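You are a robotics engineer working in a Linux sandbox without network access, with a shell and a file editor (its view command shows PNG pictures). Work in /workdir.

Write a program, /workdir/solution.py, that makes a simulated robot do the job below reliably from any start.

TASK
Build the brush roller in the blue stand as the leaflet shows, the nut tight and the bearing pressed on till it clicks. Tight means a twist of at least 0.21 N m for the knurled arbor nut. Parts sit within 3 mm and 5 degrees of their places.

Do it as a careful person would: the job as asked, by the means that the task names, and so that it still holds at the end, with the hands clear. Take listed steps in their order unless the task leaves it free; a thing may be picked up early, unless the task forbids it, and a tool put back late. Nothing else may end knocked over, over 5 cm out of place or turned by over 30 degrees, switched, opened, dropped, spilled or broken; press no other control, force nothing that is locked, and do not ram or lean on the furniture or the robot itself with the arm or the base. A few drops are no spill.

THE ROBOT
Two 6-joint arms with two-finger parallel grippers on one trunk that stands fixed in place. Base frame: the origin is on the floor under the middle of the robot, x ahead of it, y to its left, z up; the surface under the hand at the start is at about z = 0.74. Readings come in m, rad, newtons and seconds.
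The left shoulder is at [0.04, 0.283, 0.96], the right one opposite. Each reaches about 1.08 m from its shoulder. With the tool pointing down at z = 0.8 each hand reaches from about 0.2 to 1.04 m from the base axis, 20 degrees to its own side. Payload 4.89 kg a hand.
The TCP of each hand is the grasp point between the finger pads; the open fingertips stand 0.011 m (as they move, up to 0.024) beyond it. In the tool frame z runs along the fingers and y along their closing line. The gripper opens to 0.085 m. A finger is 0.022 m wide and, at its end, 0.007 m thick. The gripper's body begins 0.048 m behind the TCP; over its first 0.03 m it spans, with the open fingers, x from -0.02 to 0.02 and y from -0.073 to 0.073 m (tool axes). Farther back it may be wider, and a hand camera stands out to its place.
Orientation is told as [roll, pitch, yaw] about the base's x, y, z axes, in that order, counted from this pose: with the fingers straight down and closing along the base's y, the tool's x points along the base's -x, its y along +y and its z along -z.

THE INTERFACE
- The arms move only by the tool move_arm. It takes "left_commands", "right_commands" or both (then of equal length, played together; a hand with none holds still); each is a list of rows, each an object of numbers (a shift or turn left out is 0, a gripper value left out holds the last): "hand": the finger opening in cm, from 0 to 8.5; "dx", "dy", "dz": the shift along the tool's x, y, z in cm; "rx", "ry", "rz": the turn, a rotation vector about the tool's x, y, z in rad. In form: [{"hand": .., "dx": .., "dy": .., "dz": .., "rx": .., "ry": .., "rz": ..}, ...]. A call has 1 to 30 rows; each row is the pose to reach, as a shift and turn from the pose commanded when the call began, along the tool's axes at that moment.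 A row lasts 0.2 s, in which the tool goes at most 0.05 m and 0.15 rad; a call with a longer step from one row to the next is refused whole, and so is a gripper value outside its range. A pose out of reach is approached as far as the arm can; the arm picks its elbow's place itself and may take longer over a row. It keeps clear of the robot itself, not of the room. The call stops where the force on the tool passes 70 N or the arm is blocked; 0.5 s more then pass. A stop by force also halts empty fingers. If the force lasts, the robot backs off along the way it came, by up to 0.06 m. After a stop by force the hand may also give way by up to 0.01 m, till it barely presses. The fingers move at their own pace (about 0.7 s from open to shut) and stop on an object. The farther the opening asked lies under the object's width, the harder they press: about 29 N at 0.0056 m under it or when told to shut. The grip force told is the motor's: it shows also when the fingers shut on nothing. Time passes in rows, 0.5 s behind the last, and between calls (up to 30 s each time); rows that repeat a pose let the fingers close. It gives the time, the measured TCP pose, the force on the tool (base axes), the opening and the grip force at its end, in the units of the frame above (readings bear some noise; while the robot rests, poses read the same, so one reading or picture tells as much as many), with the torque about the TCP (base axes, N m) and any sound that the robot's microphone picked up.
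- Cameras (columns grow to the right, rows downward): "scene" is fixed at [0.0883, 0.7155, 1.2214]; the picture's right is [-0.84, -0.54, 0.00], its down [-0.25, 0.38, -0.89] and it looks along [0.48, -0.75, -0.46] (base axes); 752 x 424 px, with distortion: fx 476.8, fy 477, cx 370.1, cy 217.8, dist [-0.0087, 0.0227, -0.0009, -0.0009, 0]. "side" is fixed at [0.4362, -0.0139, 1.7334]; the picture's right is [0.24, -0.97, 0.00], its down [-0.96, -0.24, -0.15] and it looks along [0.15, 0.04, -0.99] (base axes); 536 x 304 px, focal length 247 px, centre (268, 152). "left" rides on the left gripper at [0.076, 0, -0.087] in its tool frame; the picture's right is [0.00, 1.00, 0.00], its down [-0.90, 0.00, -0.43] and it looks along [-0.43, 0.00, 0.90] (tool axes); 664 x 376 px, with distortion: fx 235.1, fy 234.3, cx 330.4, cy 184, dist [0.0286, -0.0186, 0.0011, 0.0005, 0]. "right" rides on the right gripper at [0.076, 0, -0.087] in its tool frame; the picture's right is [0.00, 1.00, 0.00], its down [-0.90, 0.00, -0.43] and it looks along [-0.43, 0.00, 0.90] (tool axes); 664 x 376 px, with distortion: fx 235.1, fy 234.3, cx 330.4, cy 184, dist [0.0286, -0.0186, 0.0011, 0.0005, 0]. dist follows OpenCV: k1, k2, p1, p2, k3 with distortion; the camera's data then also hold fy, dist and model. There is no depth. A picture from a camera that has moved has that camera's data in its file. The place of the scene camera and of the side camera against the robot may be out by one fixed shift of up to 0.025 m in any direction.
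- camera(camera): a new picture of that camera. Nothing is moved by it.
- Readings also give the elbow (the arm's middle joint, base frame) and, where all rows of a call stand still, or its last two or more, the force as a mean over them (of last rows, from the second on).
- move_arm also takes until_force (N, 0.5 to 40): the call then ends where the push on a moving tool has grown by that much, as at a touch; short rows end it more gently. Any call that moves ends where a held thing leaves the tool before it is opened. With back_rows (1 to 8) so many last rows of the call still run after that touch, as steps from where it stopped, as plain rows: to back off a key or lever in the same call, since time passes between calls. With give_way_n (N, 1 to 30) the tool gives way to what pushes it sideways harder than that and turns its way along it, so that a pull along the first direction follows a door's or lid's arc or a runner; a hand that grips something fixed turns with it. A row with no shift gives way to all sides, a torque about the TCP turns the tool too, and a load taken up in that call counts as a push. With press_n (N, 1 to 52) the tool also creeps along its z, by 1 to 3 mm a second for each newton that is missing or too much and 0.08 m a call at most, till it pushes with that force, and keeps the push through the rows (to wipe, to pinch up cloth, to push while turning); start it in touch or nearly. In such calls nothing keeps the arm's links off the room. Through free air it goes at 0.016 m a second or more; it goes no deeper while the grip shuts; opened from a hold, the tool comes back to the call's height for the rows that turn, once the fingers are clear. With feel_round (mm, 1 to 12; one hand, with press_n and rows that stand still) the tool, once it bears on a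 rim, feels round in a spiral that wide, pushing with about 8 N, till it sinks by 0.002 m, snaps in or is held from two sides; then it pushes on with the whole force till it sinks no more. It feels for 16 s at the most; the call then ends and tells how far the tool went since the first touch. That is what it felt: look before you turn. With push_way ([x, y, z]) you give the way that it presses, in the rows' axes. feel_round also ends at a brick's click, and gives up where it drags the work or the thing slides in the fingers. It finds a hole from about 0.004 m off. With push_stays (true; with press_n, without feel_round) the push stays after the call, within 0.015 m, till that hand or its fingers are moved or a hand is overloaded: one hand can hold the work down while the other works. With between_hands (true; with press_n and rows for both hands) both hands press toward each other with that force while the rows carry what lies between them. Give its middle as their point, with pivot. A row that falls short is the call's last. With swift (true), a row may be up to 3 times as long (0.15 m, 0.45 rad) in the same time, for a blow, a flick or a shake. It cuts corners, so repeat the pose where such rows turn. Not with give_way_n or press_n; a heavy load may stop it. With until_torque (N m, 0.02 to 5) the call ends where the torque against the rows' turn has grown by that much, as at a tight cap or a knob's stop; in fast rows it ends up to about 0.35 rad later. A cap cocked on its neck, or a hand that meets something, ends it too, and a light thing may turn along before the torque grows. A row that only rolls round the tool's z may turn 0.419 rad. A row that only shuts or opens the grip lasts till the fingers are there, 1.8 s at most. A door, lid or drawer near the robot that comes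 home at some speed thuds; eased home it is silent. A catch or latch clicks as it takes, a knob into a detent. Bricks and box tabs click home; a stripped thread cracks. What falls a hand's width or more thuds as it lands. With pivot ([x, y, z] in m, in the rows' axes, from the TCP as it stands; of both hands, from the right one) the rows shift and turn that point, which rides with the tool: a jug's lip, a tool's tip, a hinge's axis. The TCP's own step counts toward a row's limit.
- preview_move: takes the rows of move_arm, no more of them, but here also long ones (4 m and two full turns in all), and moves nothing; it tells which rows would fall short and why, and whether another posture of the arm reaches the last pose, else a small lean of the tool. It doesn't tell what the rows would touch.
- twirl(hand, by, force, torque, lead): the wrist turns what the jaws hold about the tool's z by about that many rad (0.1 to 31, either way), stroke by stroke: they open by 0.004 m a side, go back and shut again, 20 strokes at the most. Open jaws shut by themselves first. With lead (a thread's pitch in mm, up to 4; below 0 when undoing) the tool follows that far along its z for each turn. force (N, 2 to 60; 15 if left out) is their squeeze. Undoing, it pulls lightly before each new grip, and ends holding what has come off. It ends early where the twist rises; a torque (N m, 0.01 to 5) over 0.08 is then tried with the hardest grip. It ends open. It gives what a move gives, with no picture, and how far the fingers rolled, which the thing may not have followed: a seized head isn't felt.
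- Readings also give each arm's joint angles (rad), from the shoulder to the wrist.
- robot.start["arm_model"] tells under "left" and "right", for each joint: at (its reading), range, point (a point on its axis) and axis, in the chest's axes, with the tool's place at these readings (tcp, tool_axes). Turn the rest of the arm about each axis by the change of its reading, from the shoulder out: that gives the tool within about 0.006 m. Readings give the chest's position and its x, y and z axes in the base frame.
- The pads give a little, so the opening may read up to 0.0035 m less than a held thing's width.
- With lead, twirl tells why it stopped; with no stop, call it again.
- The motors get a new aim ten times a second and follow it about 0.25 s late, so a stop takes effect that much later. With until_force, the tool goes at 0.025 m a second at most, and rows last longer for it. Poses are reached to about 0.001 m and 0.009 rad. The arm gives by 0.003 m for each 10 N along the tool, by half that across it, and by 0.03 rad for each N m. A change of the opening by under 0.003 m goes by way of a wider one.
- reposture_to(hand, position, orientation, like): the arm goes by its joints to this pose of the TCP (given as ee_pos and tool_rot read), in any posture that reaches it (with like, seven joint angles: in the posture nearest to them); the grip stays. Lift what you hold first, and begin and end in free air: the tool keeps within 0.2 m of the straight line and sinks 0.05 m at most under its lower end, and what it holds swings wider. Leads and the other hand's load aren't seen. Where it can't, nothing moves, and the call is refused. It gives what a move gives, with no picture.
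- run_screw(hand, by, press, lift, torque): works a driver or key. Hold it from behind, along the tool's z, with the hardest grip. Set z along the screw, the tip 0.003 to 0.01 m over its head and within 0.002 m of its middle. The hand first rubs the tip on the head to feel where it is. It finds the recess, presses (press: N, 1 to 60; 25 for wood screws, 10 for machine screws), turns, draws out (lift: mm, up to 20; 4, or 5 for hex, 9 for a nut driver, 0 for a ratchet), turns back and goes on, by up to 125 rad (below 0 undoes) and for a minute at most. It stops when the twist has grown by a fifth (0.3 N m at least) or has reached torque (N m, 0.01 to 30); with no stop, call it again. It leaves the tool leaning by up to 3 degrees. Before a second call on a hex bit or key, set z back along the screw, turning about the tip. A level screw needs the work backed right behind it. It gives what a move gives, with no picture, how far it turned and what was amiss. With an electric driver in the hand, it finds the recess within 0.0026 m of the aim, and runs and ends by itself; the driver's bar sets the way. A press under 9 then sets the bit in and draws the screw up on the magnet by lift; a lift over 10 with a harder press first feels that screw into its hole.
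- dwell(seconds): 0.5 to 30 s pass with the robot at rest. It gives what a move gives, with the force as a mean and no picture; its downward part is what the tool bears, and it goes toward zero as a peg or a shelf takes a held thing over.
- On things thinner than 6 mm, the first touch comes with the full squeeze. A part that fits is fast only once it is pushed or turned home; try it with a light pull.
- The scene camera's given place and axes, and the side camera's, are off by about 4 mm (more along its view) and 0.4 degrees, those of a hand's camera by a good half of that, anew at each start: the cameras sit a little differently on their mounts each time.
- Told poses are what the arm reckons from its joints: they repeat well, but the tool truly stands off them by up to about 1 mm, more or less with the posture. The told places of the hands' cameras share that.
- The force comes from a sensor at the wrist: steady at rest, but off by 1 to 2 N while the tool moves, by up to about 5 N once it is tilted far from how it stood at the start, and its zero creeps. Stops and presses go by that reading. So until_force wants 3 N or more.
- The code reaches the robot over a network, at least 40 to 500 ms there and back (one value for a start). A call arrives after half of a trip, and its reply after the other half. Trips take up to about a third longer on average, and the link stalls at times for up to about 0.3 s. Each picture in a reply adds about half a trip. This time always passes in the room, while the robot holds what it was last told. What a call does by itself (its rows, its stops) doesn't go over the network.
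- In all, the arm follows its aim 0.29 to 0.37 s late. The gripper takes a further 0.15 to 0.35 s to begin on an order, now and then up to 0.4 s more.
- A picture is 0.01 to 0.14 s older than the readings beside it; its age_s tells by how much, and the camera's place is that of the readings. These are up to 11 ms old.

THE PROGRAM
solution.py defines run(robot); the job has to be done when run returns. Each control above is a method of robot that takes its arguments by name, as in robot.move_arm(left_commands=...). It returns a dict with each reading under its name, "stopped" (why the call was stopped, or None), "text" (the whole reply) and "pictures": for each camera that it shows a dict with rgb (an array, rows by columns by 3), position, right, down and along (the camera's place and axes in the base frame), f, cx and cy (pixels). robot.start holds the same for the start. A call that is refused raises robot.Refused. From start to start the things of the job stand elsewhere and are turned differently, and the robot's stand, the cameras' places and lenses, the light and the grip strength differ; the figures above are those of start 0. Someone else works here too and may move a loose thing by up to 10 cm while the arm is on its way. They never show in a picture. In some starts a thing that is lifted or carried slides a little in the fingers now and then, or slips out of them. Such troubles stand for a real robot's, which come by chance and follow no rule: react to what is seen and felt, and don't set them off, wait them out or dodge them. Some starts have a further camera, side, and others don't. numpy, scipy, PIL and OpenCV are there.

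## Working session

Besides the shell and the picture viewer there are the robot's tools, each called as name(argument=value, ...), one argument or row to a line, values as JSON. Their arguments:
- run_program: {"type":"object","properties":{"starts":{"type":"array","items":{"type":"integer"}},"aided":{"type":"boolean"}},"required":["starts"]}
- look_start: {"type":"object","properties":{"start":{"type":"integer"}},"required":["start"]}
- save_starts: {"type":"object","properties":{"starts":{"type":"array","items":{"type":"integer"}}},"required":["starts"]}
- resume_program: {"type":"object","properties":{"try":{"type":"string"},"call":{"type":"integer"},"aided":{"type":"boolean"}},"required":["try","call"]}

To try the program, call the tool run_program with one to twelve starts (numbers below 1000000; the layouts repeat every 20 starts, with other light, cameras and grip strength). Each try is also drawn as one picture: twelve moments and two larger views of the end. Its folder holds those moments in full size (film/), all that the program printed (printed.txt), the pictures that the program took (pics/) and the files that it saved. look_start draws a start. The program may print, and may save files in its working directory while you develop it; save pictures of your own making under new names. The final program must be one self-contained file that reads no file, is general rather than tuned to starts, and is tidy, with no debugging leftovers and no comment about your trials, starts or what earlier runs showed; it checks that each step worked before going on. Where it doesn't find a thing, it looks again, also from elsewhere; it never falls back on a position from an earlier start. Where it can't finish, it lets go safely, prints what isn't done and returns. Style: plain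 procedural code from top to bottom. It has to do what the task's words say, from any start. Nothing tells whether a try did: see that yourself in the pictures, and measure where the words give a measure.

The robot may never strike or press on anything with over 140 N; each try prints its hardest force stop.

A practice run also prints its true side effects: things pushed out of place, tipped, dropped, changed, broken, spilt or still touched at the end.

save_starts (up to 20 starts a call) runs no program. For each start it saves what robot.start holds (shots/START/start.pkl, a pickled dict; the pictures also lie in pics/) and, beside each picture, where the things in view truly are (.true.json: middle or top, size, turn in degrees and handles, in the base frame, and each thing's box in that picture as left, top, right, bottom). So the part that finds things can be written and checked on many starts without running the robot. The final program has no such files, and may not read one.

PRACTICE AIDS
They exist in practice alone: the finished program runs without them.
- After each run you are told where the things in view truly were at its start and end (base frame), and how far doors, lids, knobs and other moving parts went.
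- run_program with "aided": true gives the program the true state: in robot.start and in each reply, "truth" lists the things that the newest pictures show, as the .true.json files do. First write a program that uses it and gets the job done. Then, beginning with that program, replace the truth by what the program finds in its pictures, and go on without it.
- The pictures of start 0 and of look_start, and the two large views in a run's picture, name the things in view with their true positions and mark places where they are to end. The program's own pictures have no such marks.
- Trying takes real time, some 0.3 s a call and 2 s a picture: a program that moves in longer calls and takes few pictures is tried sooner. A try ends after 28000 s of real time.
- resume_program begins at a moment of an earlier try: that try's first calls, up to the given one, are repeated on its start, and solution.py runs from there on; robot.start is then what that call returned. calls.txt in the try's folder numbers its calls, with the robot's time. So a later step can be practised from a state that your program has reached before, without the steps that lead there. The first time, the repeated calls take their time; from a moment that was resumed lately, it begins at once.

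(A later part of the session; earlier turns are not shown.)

View /tmp/m.png

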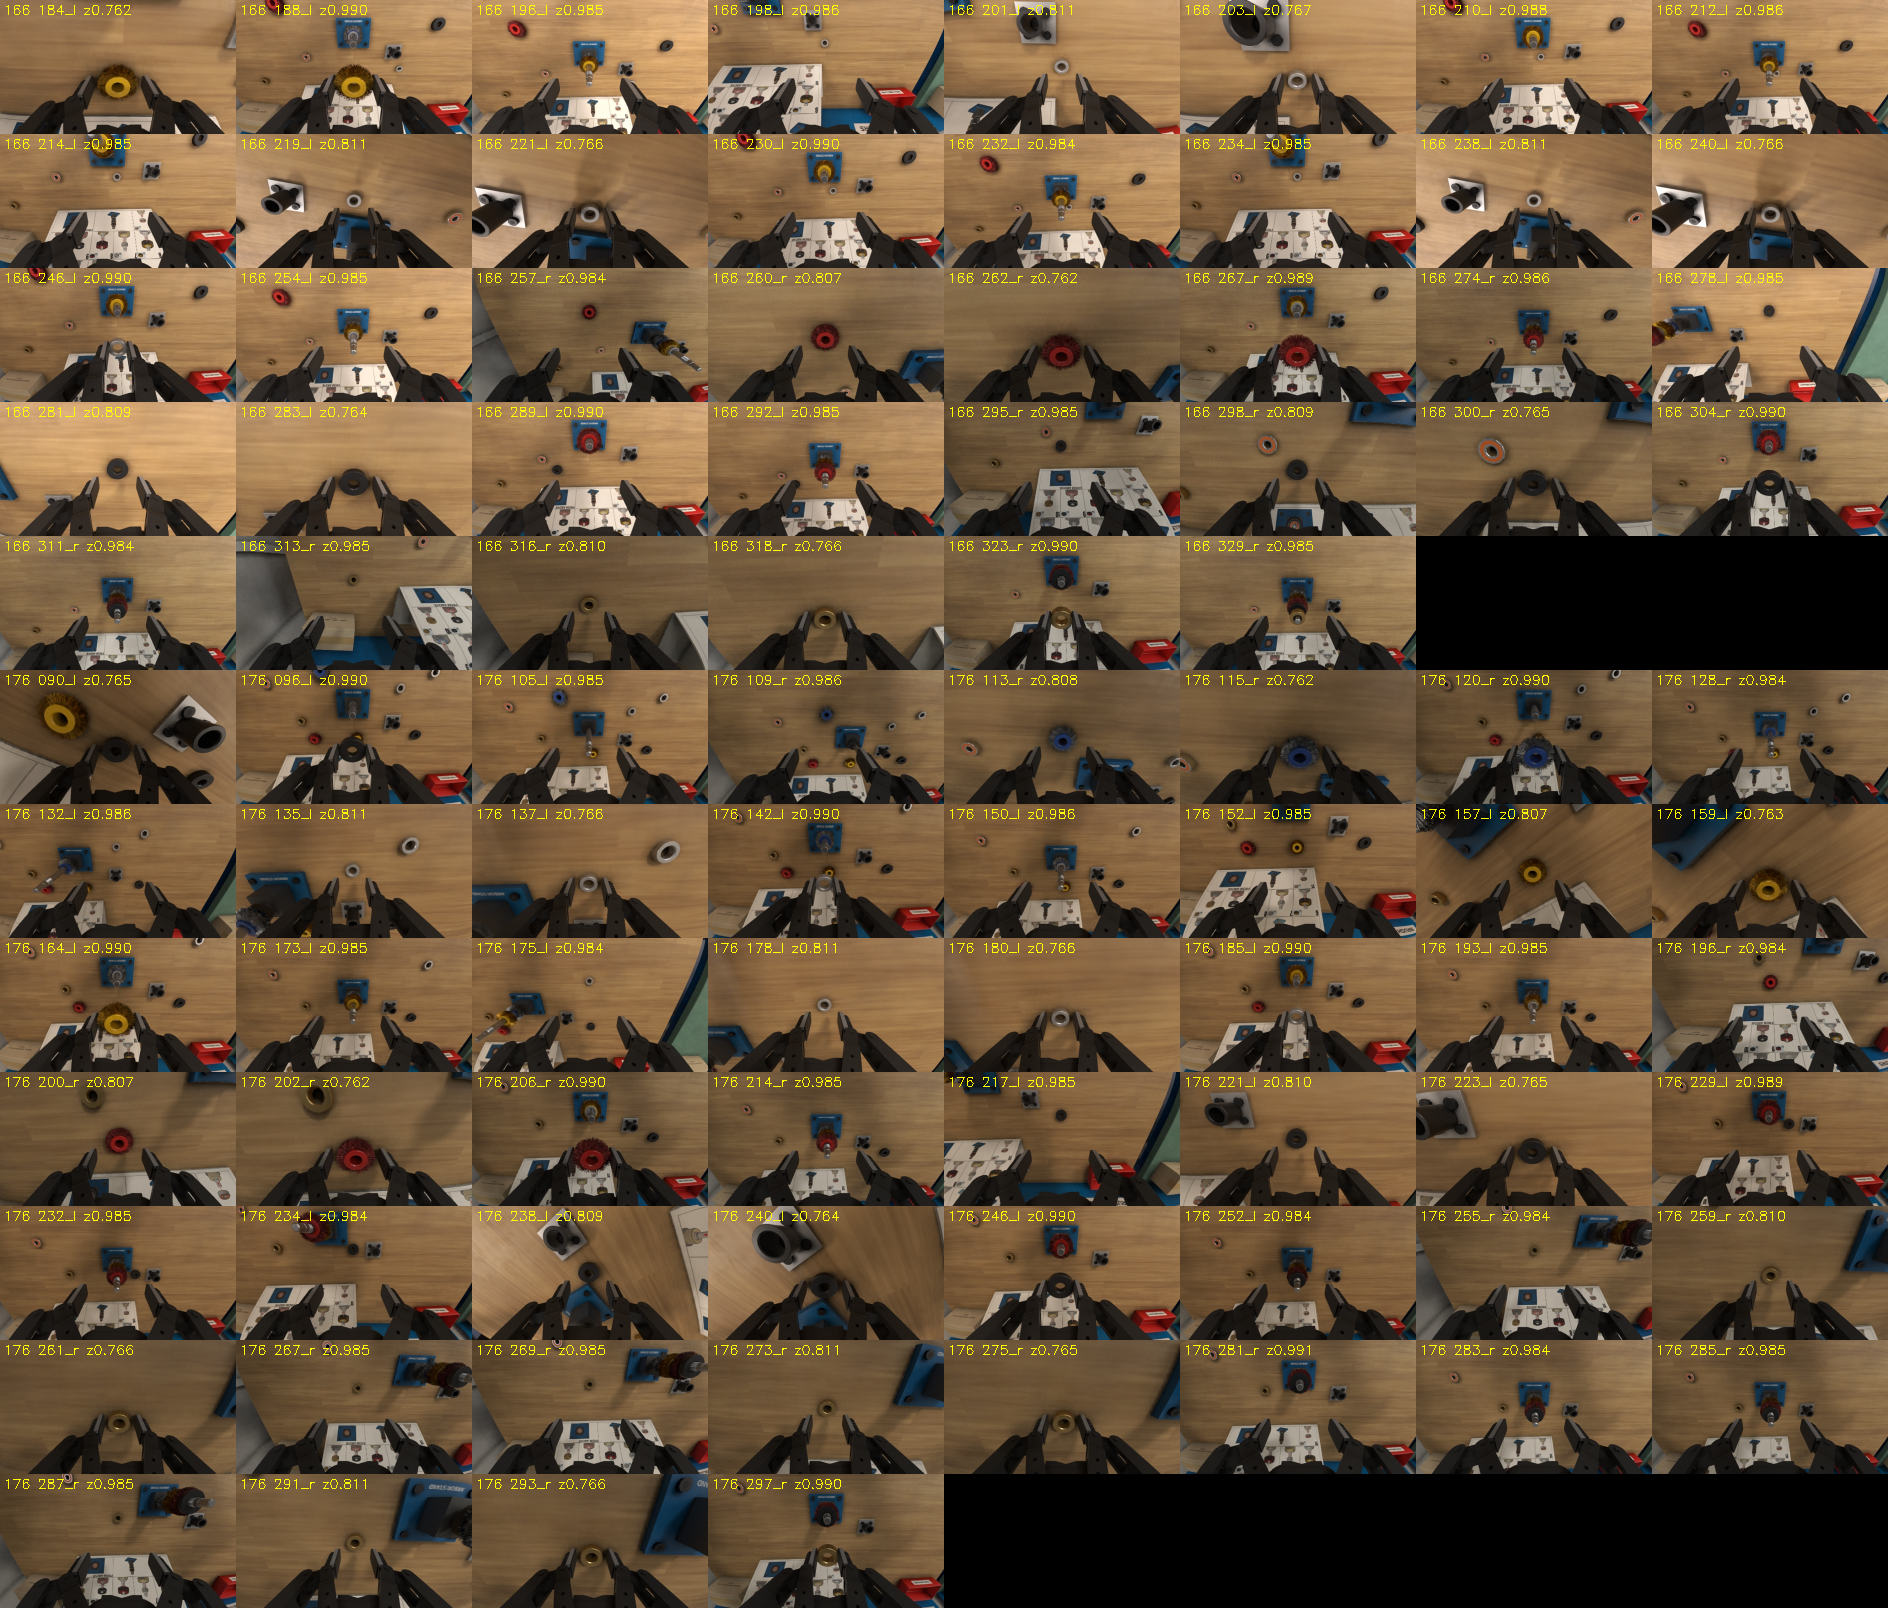

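View /tmp/m2.png

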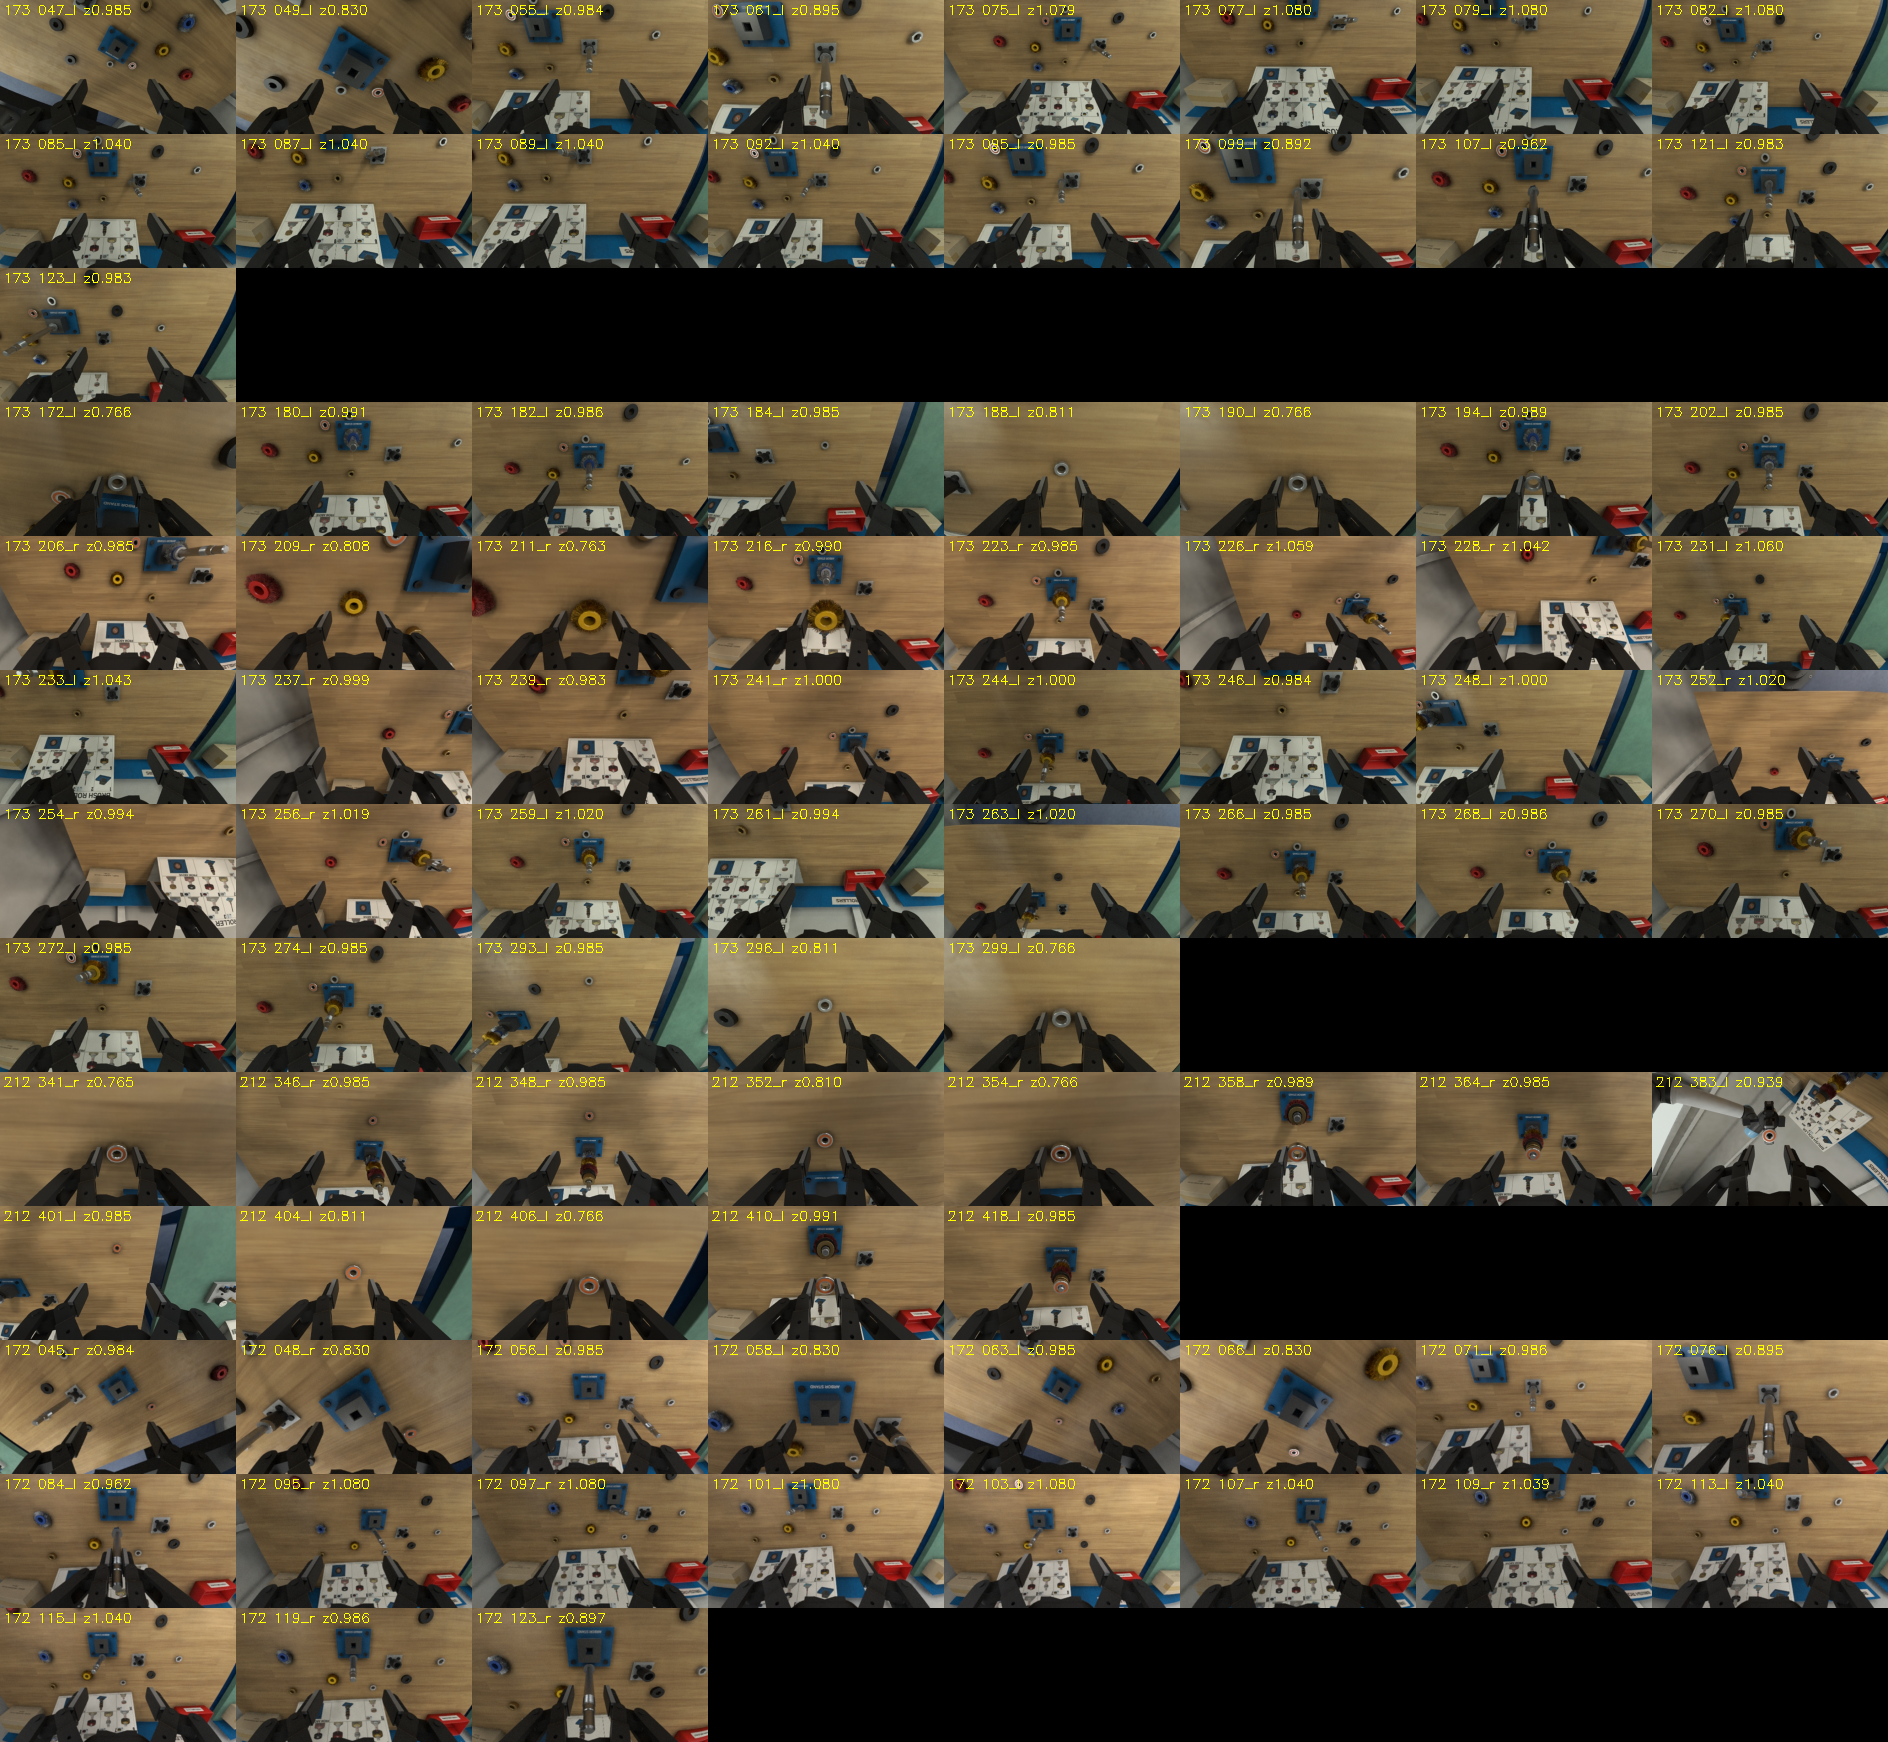

